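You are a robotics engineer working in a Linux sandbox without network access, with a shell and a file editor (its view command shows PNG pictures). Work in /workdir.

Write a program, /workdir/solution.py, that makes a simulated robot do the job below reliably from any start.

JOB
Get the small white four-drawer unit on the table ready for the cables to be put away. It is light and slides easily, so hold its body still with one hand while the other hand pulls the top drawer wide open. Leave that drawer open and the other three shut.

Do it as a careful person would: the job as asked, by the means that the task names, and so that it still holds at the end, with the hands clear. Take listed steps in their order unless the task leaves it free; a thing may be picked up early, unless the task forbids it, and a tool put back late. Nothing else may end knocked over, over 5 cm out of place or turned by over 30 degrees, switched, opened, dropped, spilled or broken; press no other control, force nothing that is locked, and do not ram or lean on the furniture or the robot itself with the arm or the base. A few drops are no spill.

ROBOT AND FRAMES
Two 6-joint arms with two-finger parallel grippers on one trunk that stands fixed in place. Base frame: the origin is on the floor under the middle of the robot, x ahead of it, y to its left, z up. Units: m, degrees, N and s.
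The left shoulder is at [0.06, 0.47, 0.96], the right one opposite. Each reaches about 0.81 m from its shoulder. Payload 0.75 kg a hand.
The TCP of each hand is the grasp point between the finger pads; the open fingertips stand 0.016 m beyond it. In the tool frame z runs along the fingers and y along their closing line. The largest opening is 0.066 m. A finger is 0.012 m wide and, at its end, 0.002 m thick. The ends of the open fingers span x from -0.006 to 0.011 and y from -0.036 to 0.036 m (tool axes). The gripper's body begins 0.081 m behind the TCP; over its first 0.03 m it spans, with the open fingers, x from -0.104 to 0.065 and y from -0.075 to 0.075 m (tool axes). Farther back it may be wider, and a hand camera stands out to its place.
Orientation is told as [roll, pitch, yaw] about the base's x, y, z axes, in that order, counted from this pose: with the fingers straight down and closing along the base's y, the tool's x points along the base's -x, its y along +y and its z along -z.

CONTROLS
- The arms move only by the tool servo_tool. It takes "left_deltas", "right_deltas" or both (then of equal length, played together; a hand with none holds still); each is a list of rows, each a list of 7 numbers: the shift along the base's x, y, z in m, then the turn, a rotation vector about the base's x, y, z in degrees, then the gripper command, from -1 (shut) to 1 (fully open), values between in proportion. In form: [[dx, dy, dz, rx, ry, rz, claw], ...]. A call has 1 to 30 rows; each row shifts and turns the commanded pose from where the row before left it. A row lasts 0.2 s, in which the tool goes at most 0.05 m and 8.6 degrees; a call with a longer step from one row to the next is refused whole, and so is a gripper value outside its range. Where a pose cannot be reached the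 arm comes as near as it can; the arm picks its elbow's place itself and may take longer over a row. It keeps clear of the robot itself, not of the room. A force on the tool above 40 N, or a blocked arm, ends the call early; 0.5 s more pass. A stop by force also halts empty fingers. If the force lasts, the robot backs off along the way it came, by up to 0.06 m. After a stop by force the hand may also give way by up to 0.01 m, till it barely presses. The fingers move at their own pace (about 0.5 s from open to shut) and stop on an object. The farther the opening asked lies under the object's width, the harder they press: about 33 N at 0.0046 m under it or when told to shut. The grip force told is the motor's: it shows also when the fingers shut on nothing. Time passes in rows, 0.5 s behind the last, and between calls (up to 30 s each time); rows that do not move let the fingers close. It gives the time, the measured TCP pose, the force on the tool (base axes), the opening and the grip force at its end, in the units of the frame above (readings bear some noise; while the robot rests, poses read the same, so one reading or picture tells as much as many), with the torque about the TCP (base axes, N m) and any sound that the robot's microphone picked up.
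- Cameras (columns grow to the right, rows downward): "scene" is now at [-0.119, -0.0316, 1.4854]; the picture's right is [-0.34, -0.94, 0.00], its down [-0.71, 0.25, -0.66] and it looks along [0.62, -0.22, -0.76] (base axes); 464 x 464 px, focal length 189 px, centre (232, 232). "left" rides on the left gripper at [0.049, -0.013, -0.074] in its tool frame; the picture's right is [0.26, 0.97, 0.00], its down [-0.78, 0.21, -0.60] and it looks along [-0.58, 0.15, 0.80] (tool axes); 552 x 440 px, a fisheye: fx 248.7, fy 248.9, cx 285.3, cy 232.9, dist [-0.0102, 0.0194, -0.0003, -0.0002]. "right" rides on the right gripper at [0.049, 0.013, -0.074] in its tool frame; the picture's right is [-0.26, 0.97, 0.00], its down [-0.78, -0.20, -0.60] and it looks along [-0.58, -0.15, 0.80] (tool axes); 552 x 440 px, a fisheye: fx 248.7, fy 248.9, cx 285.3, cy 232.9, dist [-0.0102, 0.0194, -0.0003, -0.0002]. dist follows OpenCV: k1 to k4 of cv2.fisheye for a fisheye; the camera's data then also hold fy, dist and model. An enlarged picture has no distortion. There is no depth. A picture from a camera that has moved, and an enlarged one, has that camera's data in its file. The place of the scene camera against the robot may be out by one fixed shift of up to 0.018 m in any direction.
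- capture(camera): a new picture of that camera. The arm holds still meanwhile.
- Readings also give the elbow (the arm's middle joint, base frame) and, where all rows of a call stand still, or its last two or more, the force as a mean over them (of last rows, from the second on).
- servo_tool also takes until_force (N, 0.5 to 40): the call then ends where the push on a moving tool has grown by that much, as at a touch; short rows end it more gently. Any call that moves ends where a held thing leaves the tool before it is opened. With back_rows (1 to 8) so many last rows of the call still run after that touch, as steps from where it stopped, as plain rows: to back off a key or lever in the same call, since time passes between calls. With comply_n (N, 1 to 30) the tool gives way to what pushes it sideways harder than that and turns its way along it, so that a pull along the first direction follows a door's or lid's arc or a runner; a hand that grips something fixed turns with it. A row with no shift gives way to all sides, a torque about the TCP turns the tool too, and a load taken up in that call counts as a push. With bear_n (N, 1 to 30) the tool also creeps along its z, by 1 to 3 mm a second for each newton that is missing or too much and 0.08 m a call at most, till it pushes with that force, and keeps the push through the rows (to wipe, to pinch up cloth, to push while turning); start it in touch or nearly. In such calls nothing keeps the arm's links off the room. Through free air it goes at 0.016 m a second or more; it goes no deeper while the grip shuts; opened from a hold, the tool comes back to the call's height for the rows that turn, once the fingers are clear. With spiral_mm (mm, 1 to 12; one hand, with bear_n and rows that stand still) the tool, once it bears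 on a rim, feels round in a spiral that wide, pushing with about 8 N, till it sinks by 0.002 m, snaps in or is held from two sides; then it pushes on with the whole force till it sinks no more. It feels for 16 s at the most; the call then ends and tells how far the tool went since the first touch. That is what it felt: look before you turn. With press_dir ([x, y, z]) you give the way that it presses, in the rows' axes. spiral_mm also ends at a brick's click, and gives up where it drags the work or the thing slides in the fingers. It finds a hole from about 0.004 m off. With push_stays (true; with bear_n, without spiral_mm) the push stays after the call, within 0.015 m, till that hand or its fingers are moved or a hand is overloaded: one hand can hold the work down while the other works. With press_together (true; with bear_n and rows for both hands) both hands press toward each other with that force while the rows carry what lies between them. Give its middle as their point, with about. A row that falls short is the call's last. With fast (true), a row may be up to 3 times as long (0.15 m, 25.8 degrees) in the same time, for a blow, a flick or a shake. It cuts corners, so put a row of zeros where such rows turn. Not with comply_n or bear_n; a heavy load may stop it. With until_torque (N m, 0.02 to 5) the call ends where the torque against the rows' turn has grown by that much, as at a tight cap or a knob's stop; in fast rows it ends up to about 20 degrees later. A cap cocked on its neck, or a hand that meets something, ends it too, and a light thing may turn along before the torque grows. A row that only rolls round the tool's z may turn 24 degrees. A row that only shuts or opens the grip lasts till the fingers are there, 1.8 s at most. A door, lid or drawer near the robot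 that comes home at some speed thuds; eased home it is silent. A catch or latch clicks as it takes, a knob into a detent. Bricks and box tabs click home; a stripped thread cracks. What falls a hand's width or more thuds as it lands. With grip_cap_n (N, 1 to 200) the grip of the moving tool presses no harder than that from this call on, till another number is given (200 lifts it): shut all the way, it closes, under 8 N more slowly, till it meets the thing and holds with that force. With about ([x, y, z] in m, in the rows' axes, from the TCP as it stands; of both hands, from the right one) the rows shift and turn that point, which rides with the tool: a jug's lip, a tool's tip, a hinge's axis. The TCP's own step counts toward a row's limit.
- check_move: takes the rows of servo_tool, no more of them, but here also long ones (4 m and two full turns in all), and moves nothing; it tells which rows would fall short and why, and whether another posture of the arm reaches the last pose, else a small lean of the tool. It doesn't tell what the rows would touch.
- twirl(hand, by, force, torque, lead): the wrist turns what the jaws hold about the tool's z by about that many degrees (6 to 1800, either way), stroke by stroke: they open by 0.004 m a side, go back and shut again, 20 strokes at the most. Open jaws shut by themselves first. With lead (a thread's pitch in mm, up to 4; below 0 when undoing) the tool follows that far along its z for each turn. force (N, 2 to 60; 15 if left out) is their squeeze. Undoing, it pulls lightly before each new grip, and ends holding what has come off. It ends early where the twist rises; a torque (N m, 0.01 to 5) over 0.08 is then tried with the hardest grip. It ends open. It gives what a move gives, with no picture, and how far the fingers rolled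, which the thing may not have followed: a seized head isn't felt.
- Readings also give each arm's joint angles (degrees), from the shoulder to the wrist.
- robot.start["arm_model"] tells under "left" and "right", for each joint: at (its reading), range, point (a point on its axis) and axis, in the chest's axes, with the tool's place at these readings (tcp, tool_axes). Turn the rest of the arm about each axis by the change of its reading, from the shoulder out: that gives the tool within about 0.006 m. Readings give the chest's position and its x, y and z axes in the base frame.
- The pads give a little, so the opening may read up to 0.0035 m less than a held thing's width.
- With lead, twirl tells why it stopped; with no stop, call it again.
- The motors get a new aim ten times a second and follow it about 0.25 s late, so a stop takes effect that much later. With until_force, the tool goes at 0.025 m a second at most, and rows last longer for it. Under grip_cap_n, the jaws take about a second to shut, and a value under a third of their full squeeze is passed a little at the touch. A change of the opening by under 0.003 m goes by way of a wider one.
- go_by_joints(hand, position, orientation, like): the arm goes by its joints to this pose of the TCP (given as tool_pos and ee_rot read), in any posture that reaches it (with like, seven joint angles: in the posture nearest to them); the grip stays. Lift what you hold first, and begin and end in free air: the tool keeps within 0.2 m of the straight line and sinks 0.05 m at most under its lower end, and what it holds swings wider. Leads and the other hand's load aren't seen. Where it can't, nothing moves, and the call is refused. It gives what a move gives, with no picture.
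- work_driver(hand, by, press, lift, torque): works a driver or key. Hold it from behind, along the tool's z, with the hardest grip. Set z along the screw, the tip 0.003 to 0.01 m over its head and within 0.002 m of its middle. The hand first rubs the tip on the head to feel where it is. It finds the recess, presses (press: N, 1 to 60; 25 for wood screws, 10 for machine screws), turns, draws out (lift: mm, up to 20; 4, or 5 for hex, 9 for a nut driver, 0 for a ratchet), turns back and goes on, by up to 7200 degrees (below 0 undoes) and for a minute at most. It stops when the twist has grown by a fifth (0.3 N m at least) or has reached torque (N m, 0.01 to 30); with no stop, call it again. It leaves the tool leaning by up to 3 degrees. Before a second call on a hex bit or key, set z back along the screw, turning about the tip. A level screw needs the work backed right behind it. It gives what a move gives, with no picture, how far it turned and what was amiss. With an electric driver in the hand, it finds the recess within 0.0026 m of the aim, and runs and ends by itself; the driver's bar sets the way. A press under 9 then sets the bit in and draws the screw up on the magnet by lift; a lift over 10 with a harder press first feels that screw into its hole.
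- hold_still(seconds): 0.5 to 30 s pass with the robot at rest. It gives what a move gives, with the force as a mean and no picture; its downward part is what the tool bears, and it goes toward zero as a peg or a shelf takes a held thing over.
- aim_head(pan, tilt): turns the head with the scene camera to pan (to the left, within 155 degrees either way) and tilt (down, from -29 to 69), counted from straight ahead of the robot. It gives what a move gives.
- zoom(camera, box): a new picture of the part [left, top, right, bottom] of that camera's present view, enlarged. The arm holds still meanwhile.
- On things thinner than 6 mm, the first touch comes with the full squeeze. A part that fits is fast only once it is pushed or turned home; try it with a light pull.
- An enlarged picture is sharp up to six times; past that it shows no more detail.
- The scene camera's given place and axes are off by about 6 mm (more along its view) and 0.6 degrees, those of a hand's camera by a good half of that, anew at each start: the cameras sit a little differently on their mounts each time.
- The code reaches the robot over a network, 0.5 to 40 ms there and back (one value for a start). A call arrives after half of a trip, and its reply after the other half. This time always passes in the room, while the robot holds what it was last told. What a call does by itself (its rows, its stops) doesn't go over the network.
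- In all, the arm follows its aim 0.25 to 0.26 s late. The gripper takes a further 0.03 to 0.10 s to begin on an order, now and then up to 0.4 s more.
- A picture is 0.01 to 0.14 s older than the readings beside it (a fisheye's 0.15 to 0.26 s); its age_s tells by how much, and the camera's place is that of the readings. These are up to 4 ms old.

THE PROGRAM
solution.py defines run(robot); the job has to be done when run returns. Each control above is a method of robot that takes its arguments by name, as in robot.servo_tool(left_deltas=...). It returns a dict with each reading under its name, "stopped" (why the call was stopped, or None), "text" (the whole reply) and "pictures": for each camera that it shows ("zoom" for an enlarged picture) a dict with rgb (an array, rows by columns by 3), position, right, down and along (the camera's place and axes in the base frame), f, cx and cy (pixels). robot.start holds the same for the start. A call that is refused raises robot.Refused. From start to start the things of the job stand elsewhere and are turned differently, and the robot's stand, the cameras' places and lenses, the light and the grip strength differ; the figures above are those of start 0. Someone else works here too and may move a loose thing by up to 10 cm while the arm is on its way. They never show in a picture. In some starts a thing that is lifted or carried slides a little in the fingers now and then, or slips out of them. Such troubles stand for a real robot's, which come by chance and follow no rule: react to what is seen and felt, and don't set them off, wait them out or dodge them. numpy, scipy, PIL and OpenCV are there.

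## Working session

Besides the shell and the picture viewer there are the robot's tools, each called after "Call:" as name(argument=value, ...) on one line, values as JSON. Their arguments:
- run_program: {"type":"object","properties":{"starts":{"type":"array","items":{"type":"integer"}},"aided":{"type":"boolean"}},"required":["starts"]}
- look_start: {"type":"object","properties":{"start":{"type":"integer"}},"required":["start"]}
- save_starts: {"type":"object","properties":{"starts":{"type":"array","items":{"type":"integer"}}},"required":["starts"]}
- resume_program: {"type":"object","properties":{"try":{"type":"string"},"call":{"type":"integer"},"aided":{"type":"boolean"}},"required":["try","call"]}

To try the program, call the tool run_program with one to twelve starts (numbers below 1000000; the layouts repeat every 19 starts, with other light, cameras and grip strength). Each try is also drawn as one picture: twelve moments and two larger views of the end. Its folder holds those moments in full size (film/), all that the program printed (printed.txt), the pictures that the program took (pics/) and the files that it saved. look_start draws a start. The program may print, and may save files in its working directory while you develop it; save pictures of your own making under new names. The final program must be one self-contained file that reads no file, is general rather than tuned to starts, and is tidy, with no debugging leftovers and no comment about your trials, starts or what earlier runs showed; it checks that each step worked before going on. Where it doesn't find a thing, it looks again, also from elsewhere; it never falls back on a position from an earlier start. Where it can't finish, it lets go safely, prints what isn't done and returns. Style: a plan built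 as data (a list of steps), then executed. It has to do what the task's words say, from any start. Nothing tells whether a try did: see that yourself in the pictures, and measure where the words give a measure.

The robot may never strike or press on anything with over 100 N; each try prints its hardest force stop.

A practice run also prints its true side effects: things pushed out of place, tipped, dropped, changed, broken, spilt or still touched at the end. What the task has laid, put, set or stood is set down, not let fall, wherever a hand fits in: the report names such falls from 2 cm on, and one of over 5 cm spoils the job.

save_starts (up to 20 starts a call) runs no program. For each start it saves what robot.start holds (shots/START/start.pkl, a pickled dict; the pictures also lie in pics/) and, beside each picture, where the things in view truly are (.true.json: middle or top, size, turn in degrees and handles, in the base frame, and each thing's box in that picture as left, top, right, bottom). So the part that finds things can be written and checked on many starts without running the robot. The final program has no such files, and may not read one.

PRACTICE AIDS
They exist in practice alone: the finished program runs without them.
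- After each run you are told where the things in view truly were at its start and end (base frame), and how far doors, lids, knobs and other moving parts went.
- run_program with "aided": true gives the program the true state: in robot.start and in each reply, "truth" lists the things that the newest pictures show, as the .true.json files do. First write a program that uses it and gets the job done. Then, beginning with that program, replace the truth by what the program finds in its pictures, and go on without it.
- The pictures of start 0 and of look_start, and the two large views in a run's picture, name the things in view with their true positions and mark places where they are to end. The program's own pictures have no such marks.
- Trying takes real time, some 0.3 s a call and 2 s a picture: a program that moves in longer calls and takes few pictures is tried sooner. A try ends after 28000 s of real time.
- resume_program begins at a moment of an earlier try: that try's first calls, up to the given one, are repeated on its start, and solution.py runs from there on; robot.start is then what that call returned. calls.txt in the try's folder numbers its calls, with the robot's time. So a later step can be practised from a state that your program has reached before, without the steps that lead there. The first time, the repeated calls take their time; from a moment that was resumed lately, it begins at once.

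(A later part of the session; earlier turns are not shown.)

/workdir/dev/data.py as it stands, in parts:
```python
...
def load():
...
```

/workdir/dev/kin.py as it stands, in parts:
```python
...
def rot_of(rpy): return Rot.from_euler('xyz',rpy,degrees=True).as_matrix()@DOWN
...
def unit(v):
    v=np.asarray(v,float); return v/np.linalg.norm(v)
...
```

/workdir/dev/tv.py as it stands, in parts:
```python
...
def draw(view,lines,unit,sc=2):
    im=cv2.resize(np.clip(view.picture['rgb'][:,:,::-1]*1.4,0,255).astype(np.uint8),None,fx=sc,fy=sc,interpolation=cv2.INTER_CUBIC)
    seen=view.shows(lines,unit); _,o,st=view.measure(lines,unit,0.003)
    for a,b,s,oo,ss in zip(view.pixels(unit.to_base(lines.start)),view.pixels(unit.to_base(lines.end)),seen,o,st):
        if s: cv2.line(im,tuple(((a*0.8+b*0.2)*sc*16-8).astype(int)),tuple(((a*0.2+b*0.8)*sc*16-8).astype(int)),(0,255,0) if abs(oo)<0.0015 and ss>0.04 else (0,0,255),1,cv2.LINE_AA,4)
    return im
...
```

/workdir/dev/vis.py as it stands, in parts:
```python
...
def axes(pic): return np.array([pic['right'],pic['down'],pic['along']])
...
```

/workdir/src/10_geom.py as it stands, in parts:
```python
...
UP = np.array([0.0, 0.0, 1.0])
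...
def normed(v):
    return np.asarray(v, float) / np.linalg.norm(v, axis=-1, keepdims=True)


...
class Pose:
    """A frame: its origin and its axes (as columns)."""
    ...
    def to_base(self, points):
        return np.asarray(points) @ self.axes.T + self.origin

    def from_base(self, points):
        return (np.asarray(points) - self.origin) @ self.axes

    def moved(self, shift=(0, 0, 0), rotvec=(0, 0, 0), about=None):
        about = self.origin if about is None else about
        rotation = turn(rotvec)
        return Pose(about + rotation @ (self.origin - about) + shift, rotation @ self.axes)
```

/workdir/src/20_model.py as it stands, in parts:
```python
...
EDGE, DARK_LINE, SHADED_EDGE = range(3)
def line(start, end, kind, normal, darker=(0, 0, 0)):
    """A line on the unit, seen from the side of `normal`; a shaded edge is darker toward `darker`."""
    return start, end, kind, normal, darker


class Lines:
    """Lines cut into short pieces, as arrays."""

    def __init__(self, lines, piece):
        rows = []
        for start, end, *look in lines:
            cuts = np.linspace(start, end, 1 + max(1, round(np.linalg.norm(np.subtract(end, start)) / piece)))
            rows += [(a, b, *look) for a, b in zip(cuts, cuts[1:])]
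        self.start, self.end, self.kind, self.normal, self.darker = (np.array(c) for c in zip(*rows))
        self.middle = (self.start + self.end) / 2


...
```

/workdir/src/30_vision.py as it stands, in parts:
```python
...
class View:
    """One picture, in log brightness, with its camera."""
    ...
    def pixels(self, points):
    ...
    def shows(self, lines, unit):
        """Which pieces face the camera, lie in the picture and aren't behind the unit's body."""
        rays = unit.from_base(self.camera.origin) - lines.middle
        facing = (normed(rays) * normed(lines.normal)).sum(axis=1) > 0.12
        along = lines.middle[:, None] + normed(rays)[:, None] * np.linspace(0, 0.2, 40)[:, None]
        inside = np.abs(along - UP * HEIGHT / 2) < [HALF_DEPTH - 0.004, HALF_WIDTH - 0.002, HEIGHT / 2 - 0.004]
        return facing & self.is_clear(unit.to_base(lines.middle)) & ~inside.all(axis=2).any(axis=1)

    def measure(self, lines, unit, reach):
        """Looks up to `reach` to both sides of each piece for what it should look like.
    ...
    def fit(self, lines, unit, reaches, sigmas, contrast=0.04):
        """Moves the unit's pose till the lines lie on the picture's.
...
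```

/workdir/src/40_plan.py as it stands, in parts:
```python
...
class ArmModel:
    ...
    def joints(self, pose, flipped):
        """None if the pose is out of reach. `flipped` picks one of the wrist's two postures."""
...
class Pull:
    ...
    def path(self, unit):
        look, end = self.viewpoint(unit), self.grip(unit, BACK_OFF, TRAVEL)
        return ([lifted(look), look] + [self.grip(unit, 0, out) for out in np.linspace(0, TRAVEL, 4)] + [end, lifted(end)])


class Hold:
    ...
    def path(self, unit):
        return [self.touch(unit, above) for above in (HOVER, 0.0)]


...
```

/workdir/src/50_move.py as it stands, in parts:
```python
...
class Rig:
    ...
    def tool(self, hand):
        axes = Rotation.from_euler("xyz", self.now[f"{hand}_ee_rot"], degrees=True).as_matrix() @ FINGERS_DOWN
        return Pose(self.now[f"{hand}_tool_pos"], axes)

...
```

View /workdir/dev/m.png

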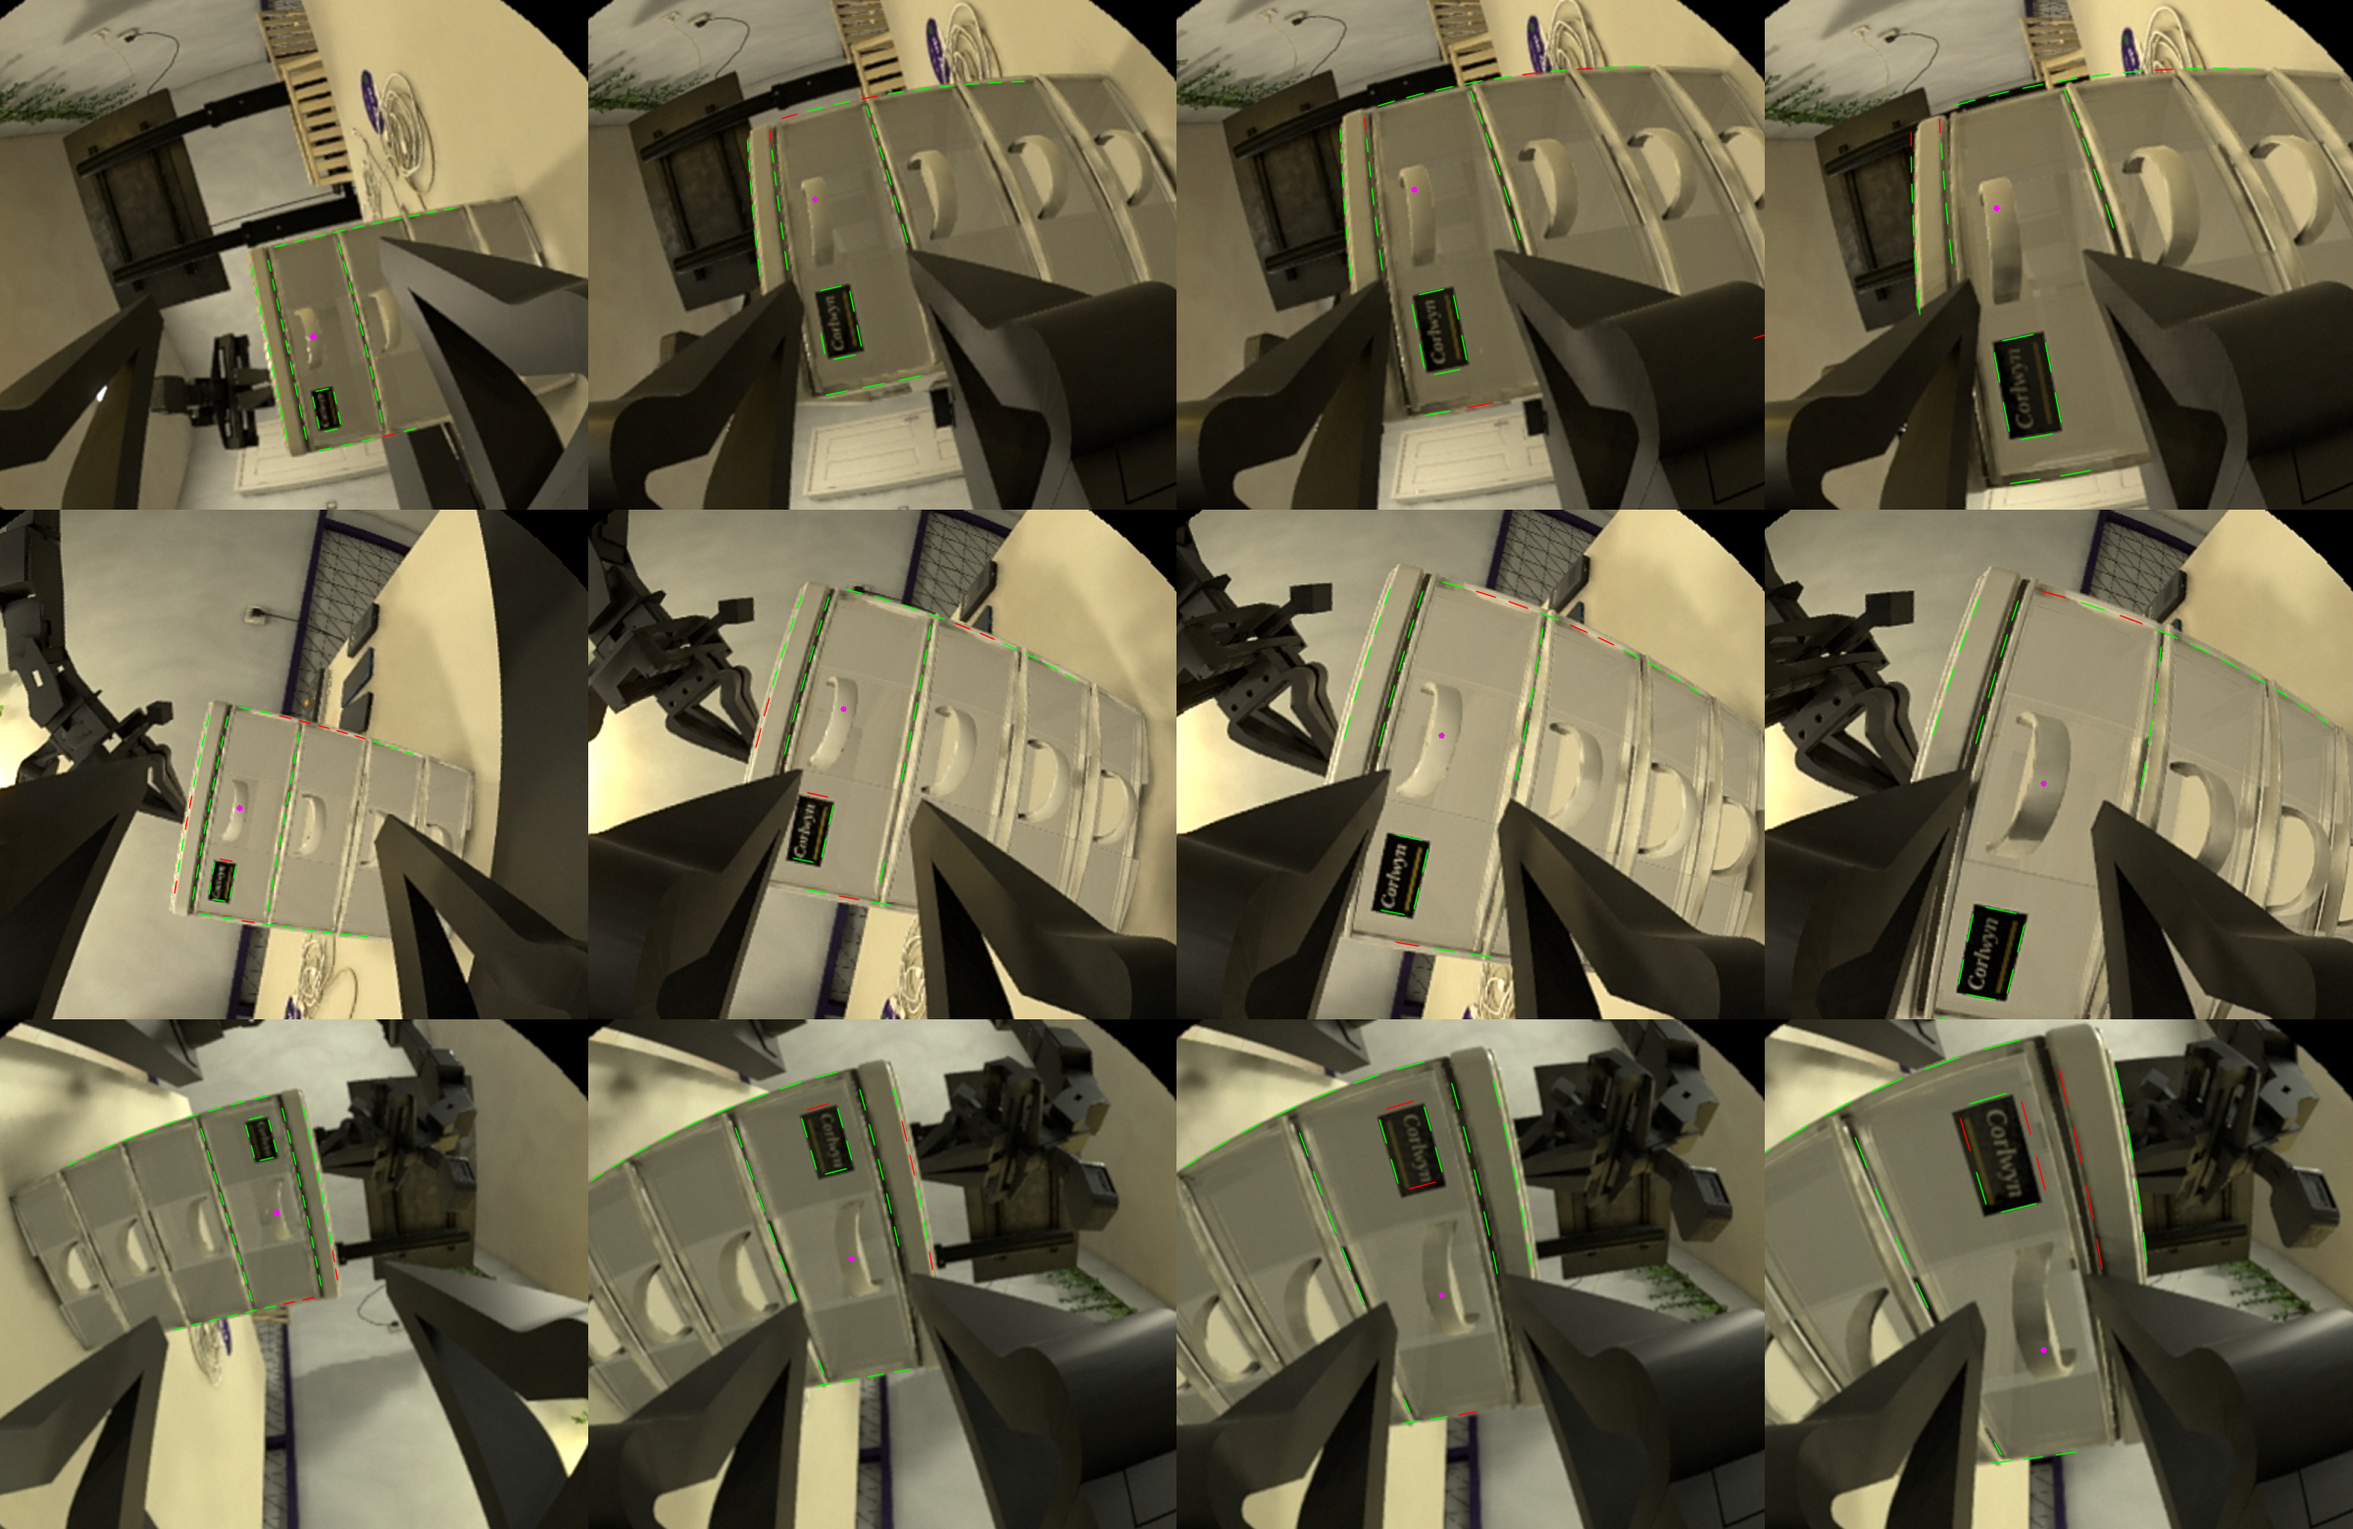

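```bash
cd /workdir && cat > dev/play.py <<'EOF'
import sys; sys.path.insert(0,'dev')
from tp import *
import glob
np.set_printoptions(precision=2,suppress=True,linewidth=200)
for run in sys.argv[1:]:
    log=pickle.load(open(glob.glob(f'runs/{run}/**/log.pkl',recursive=True)[0],'rb'))
    cmd=None; rec=[]
    for n,kw,r in log:
        if n=='go_by_joints':
            if cmd is not None: break
            h=kw['hand']; cmd=Pose(kw['position'],kin.rot_of(kw['orientation'])); fl=kw['like'][5]<0; lq=None
        if cmd is None: continue
        if n=='servo_tool' and h+'_deltas' in kw:
            if kw[h+'_deltas'][0][6]<-0.9 and r[h+'_grip_width']>0.003: break
            for row in kw[h+'_deltas']: cmd=cmd.moved(row[:3],row[3:6])
        elif n!='go_by_joints': continue
        q=M[h].joints(Pose(r[h+'_tool_pos'],kin.rot_of(r[h+'_ee_rot'])),fl); qc=M[h].joints(cmd,fl)
        if lq is not None and qc is not None and q is not None: rec.append(np.r_[q-lq,qc-q])
        lq=q
    rec=np.array(rec); print(run,h)
    for j in (0,1,3,4,5,6):
        print('  j',j,'up',rec[rec[:,j]>0.4,7+j],'down',rec[rec[:,j]<-0.4,7+j])
EOF
python3 dev/play.py 009_start1 009_start4 009_start5 009_start16
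```

```text
009_start1 right
  j 0 up [0.29 0.26 0.12] down [0.15]
  j 1 up [ 0.31 -0.14] down []
  j 3 up [0.09] down [-0.68 -0.63 -0.7  -0.79 -0.95]
  j 4 up [0.72 0.39 0.56 0.4 ] down []
  j 5 up [0.4 0.6] down [-0.39 -0.3  -0.58 -0.5  -0.31 -0.59 -0.19]
  j 6 up [ 0.14 -0.2  -0.08] down [-0.5  -0.45 -0.02 -0.28 -0.09]
009_start4 right
  j 0 up [0.16 0.13 0.31 0.33] down [-0.28 -0.29 -0.19 -0.2  -0.19 -0.27]
  j 1 up [-0.36 -0.2  -0.33 -0.28 -0.19] down [-2.41 -2.34 -2.44 -2.02]
  j 3 up [ 0.1   0.06  0.24 -0.52] down [-1.13 -0.9  -0.98 -0.91 -1.27 -1.92]
  j 4 up [0.59 0.21 0.89 0.4 ] down [0.14 0.23 0.24 0.32 0.26 0.15 0.18]
  j 5 up [ 0.12 -0.23  0.2  -0.32 -0.01] down [-0.3  -0.43 -0.48 -0.31 -0.37 -0.28 -0.29]
  j 6 up [0.13 0.41 0.25 0.37 0.26 0.46 0.88] down [-0.23  0.24 -0.4  -0.22  0.44]
009_start5 right
  j 0 up [0.35 0.01 0.25] down []
  j 1 up [-0.26 -0.21 -0.19 -0.37] down []
  j 3 up [0.24] down [-0.67 -0.88 -1.22 -1.  ]
  j 4 up [ 0.59  0.86  0.17 -0.53] down []
  j 5 up [0.43] down [ 0.02 -0.24 -0.4 ]
  j 6 up [-0.22  0.91  0.6 ] down [-0.04]
009_start16 left
  j 0 up [] down [-0.5  -0.51 -0.21 -0.43 -0.12]
  j 1 up [0.15 0.11] down [-1.98]
  j 3 up [0.2  0.32] down [-0.72 -0.53 -0.52]
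  j 4 up [-0.37  0.43] down [-0.56 -0.8  -0.95 -0.13 -0.93  0.21]
  j 5 up [ 0.64 -0.45] down [-0.44 -0.19 -0.1 ]
  j 6 up [ 0.29  0.15  0.31 -0.19] down [ 0.02 -0.05]
```

```bash
cd /workdir && cat > dev/ft.py <<'EOF'
import sys; sys.path.insert(0,'dev')
from hd import *
ims=[]
for s in (0,1,2,4,5,7,9,16):
    st=pickle.load(open(f'shots/{s}/start.pkl','rb'))
    for h in ('right','left'):
        v=View(st['pictures'][h]); tool=Pose(st[h+'_tool_pos'],rot_of(st[h+'_ee_rot'])); w=st[h+'_grip_width']
        sc=2.5; im=cv2.resize(np.clip(v.picture['rgb'][:,:,::-1]*1.6,0,255).astype(np.uint8),None,fx=sc,fy=sc,interpolation=cv2.INTER_CUBIC)
        for sd in (-1,1):
            for x in (-0.006,0.006,0.011):
                cv2.circle(im,tuple((v.pixels(tool.to_base([x,sd*w/2,0.016]))*sc).astype(int)),2,(0,0,255),-1)
        c=(v.pixels(tool.to_base([0,0,0.016]))*sc).astype(int)
        ims.append(im[c[1]-130:c[1]+190,c[0]-280:c[0]+280])
        print(s,h,tool.from_base(v.camera.origin)*1000,v.picture['f'],v.picture['cx'],v.picture['cy'])
cv2.imwrite('dev/m.png',np.vstack([np.hstack(ims[i:i+4]) for i in range(0,len(ims),4)]))
EOF
python3 dev/ft.py
```

```text
0 right [ 49.  12. -75.] 248.7 285.3 232.9
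0 left [ 49. -13. -74.] 248.7 285.3 232.9
1 right [ 49.  13. -75.] 248.7 285.3 232.9
1 left [ 49. -13. -74.] 248.7 285.3 232.9
2 right [ 49.  12. -75.] 248.7 285.3 232.9
2 left [ 49. -13. -74.] 248.7 285.3 232.9
4 right [ 48.  12. -74.] 248.7 285.3 232.9
4 left [ 49. -13. -74.] 248.7 285.3 232.9
5 right [ 49.  13. -74.] 248.7 285.3 232.9
5 left [ 49. -13. -74.] 248.7 285.3 232.9
7 right [ 48.  13. -75.] 248.7 285.3 232.9
7 left [ 48. -13. -74.] 248.7 285.3 232.9
9 right [ 49.  13. -75.] 248.7 285.3 232.9
9 left [ 49. -12. -74.] 248.7 285.3 232.9
16 right [ 48.  14. -75.] 248.7 285.3 232.9
16 left [ 48. -13. -74.] 248.7 285.3 232.9
```

View /workdir/dev/m.png

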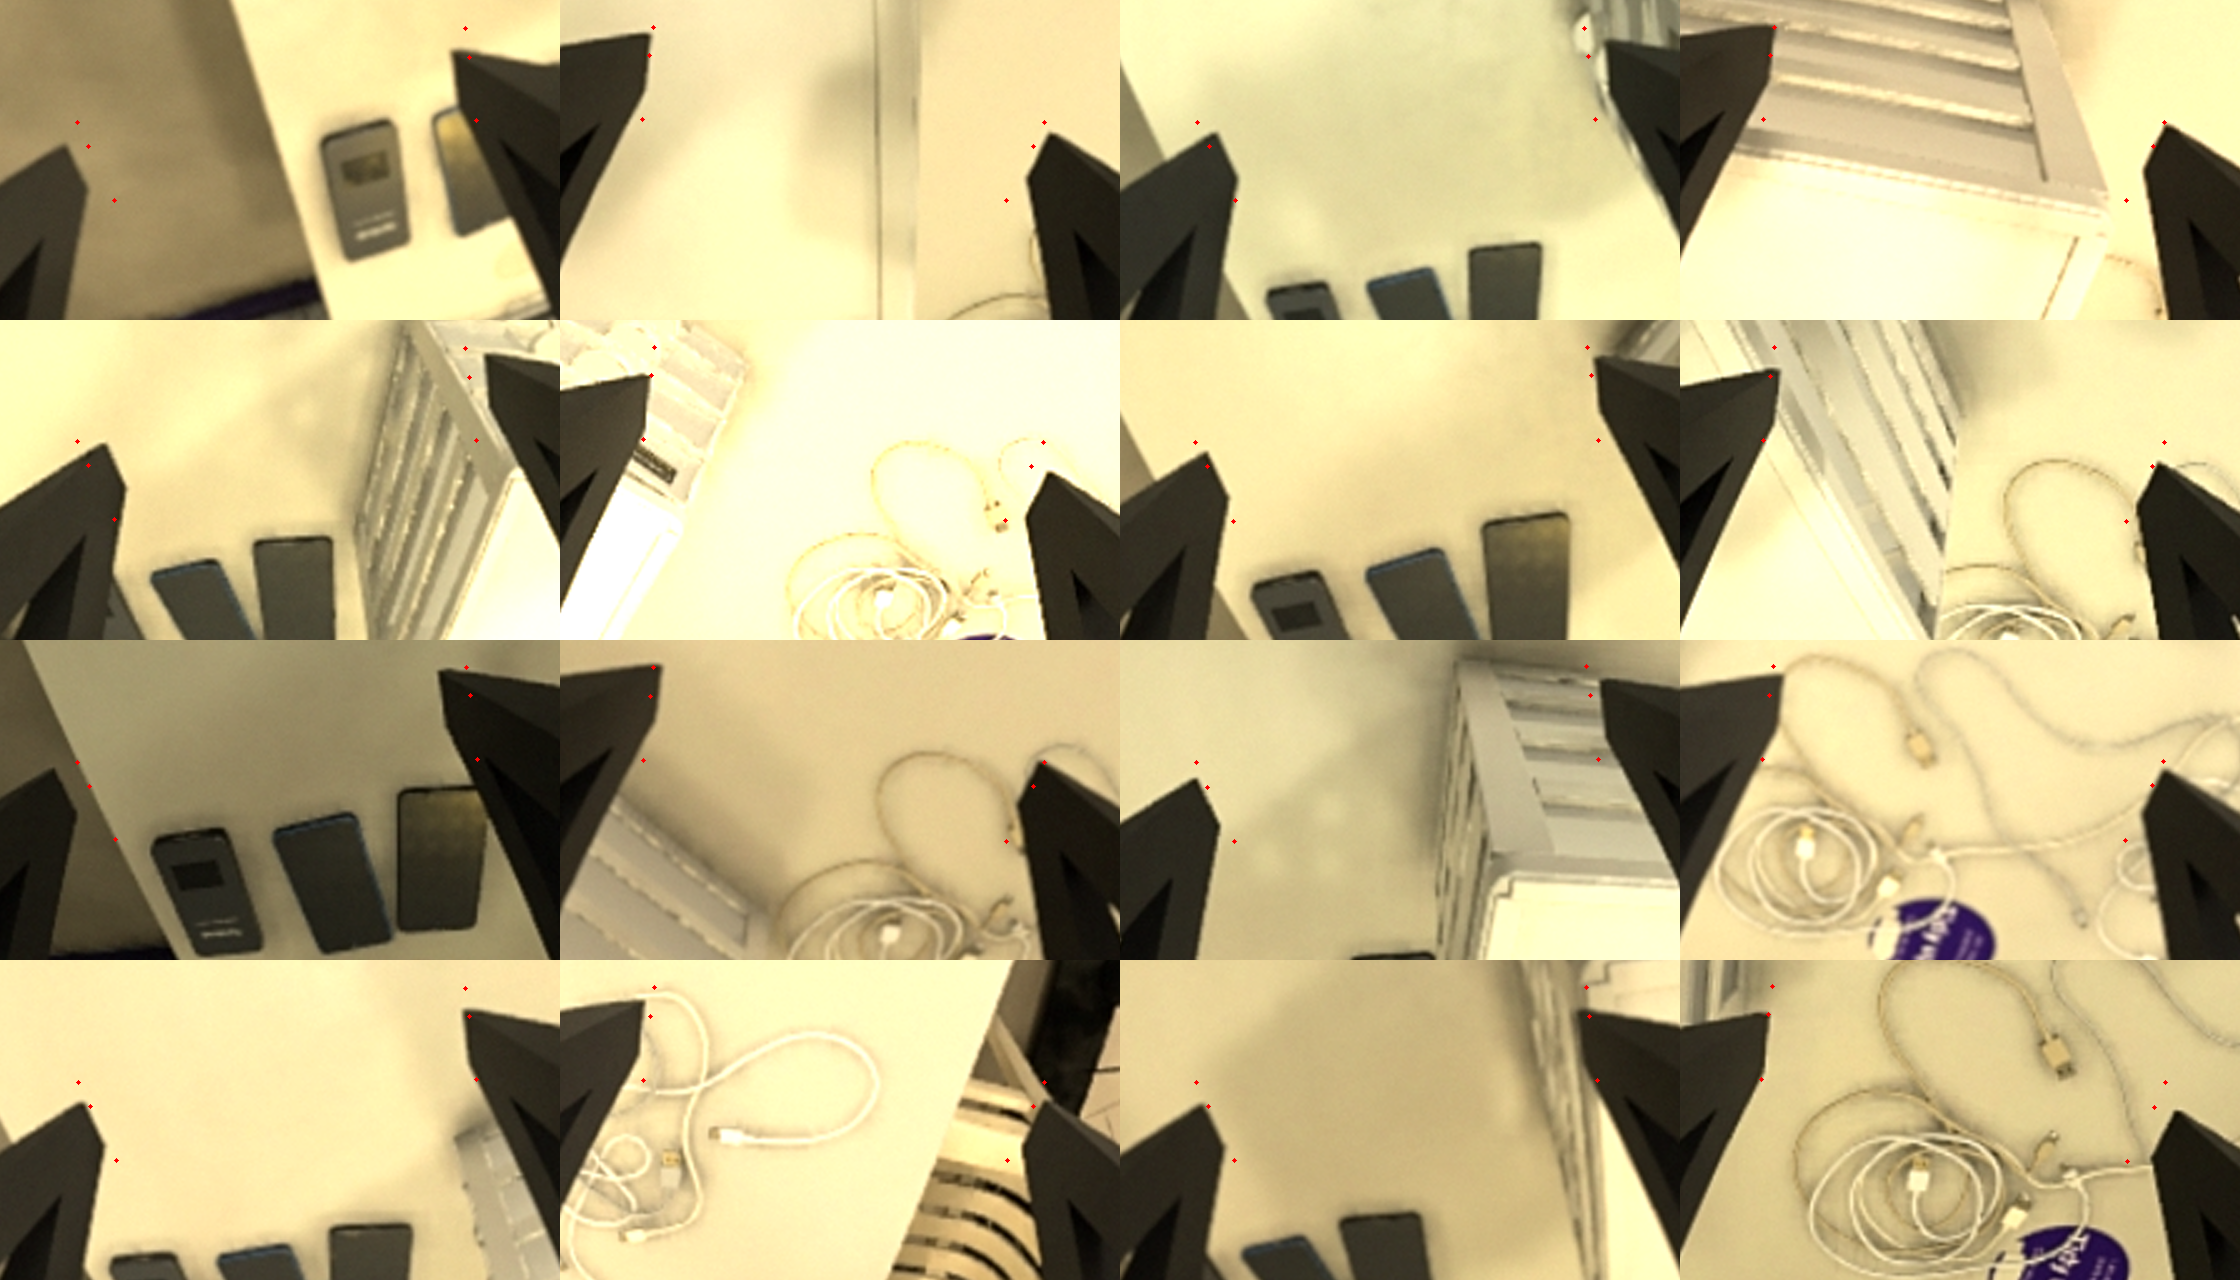

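```bash
cd /workdir && python3 - <<'EOF'
p='/workdir/src/20_model.py'; s=open(p).read()
s=s.replace('''    def __init__(self, lines, piece):
        rows = []
''','''    def __init__(self, lines, piece, on_unit=True):
        self.on_unit, rows = on_unit, []
''')
open(p,'w').write(s)
p='/workdir/src/30_vision.py'; s=open(p).read()
s=s.replace('''        rays = unit.from_base(self.camera.origin) - lines.middle
''','''        if not lines.on_unit:
            return np.ones(len(lines.middle), bool)
        rays = unit.from_base(self.camera.origin) - lines.middle
''')
open(p,'w').write(s)
EOF
cat > dev/fba.py <<'EOF'
import sys; sys.path.insert(0,'dev')
from hd import *
from scipy.optimize import least_squares
np.set_printoptions(precision=2,suppress=True,linewidth=200)
S=[]
for s in range(19):
    st=pickle.load(open(f'shots/{s}/start.pkl','rb'))
    for h in ('right','left'):
        S.append((View(st['pictures'][h]),Pose(st[h+'_tool_pos'],rot_of(st[h+'_ee_rot'])),st[h+'_grip_width']))
def pts(p):
    return np.array([[p[0],p[1],16],[p[2],p[3],p[4]],[p[5],p[6],-14],[p[7],p[8],-24]])/1000
def lines(p,w):
    P=pts(p); out=[]
    for sd in (-1,1):
        a,b,c,d=(P+[0,w/2,0])*[1,sd,1]; mid=(a+b+c+d)/4
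        for u,v in ((a,b),(a,c),(b,d)): out.append(line(u,v,SHADED_EDGE,UP,mid-(u+v)/2))
    return out
def LL(p,w):
    ls=lines(p,w); L=Lines(ls,0.006,False)
    return L
p=np.array([9,2,-2,0,16,11,12,-6,0.]); p0=p.copy()
T=[np.zeros(3) for _ in S]
for it in range(8):
    obs=[]; sh=[]
    for i,(v,tool,w) in enumerate(S):
        L=LL(p,w); u,q=v.fit(L,tool,[0.008,0.005,0.003,0.002],[0.004]*3+[0.01]*3,contrast=0.15)
        T[i]=tool.from_base(u.origin); sh.append(q)
        ac,o,g=v.measure(L,u,0.006 if it<3 else 0.002)
        ray=normed(tool.from_base(u.to_base(L.middle)+ac*o[:,None])-tool.from_base(v.camera.origin))
        # which line each piece belongs to
        idx=np.concatenate([[k]*max(1,round(np.linalg.norm(np.subtract(l[1],l[0]))/0.006)) for k,l in enumerate(lines(p,w))])
        ok=g>0.2; obs.append((ray[ok],idx[ok],tool.from_base(v.camera.origin),w))
    def res(x):
        r=[]
        for i,(ray,idx,c,w) in enumerate(obs):
            ls=lines(x[:9],w); t=x[9+3*i:12+3*i]/1000
            A=np.array([l[0] for l in ls])[idx]+t-c; B=np.array([l[1] for l in ls])[idx]+t-c
            r.append((normed(np.cross(A,B))*ray).sum(1)*250/0.5)
        return np.concatenate(r+[x[9:]/2.5,(x[:9]-p0)/np.array([5,3,5,0.5,1,10,10,10,1])])
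    r=least_squares(res,np.r_[p,np.ravel(T)*1000],loss='cauchy',f_scale=2,max_nfev=8); p=r.x[:9]
    print(it,p,'share',np.mean(sh).round(2),np.min(sh).round(2),'rms px',np.median(np.abs(r.fun))*0.5)
T=np.array(T)*1000; print(T.mean(0),T.std(0),np.abs(T).max(0)); print(np.array(sh))
ims=[]
for (v,tool,w),t in list(zip(S,T))[:12]:
    ims.append(draw(v,LL(p,w),tool.moved(tool.axes@t/1000),1.5)[150:560,150:750])
cv2.imwrite('dev/m.png',np.vstack([np.hstack(ims[i:i+4]) for i in range(0,len(ims),4)]))
EOF
time python3 dev/fba.py
```

```text
0 [  8.     0.76  -0.53  -0.44  13.19  14.03  14.27 -12.63   2.48] share 0.84 0.71 rms px 0.32157625996002276
1 [  8.12   0.63  -0.69  -0.37  13.39  13.9   15.03 -14.35   3.42] share 0.99 0.97 rms px 0.16299420804109266
2 [  8.92   0.51  -0.56  -0.09  14.58  14.15  16.69 -15.01   4.02] share 0.99 0.93 rms px 0.136038858309033
3 [  8.94   0.5   -0.69  -0.02  14.87  14.05  16.97 -15.07   4.05] share 0.99 0.93 rms px 0.0873412010017529
4 [  8.96   0.44  -0.67  -0.04  14.67  14.12  16.74 -14.98   4.01] share 0.99 0.93 rms px 0.10592822454104453
5 [  8.93   0.45  -0.7   -0.03  14.69  14.07  16.91 -15.     4.01] share 0.99 0.93 rms px 0.09384706266089837
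6 [  8.93   0.46  -0.71  -0.01  14.73  14.07  16.87 -15.02   4.02] share 0.99 0.93 rms px 0.08572437410351436
7 [  8.93   0.47  -0.7   -0.01  14.83  14.02  17.1  -15.11   4.07] share 0.99 0.93 rms px 0.0989772813648074
[ 0.11 -0.04 -0.2 ] [2.48 2.24 2.77] [6.86 7.41 6.67]
[0.93 1.   0.97 1.   1.   1.   1.   1.   0.97 1.   1.   1.   0.97 1.   0.97 1.   1.   1.   1.   0.93 0.97 1.   0.97 1.   1.   1.   0.97 1.   1.   1.   1.   1.   1.   1.   0.97 1.   1.   1.  ]
real	1m3.473s
user	1m7.219s
sys	0m0.356s
```

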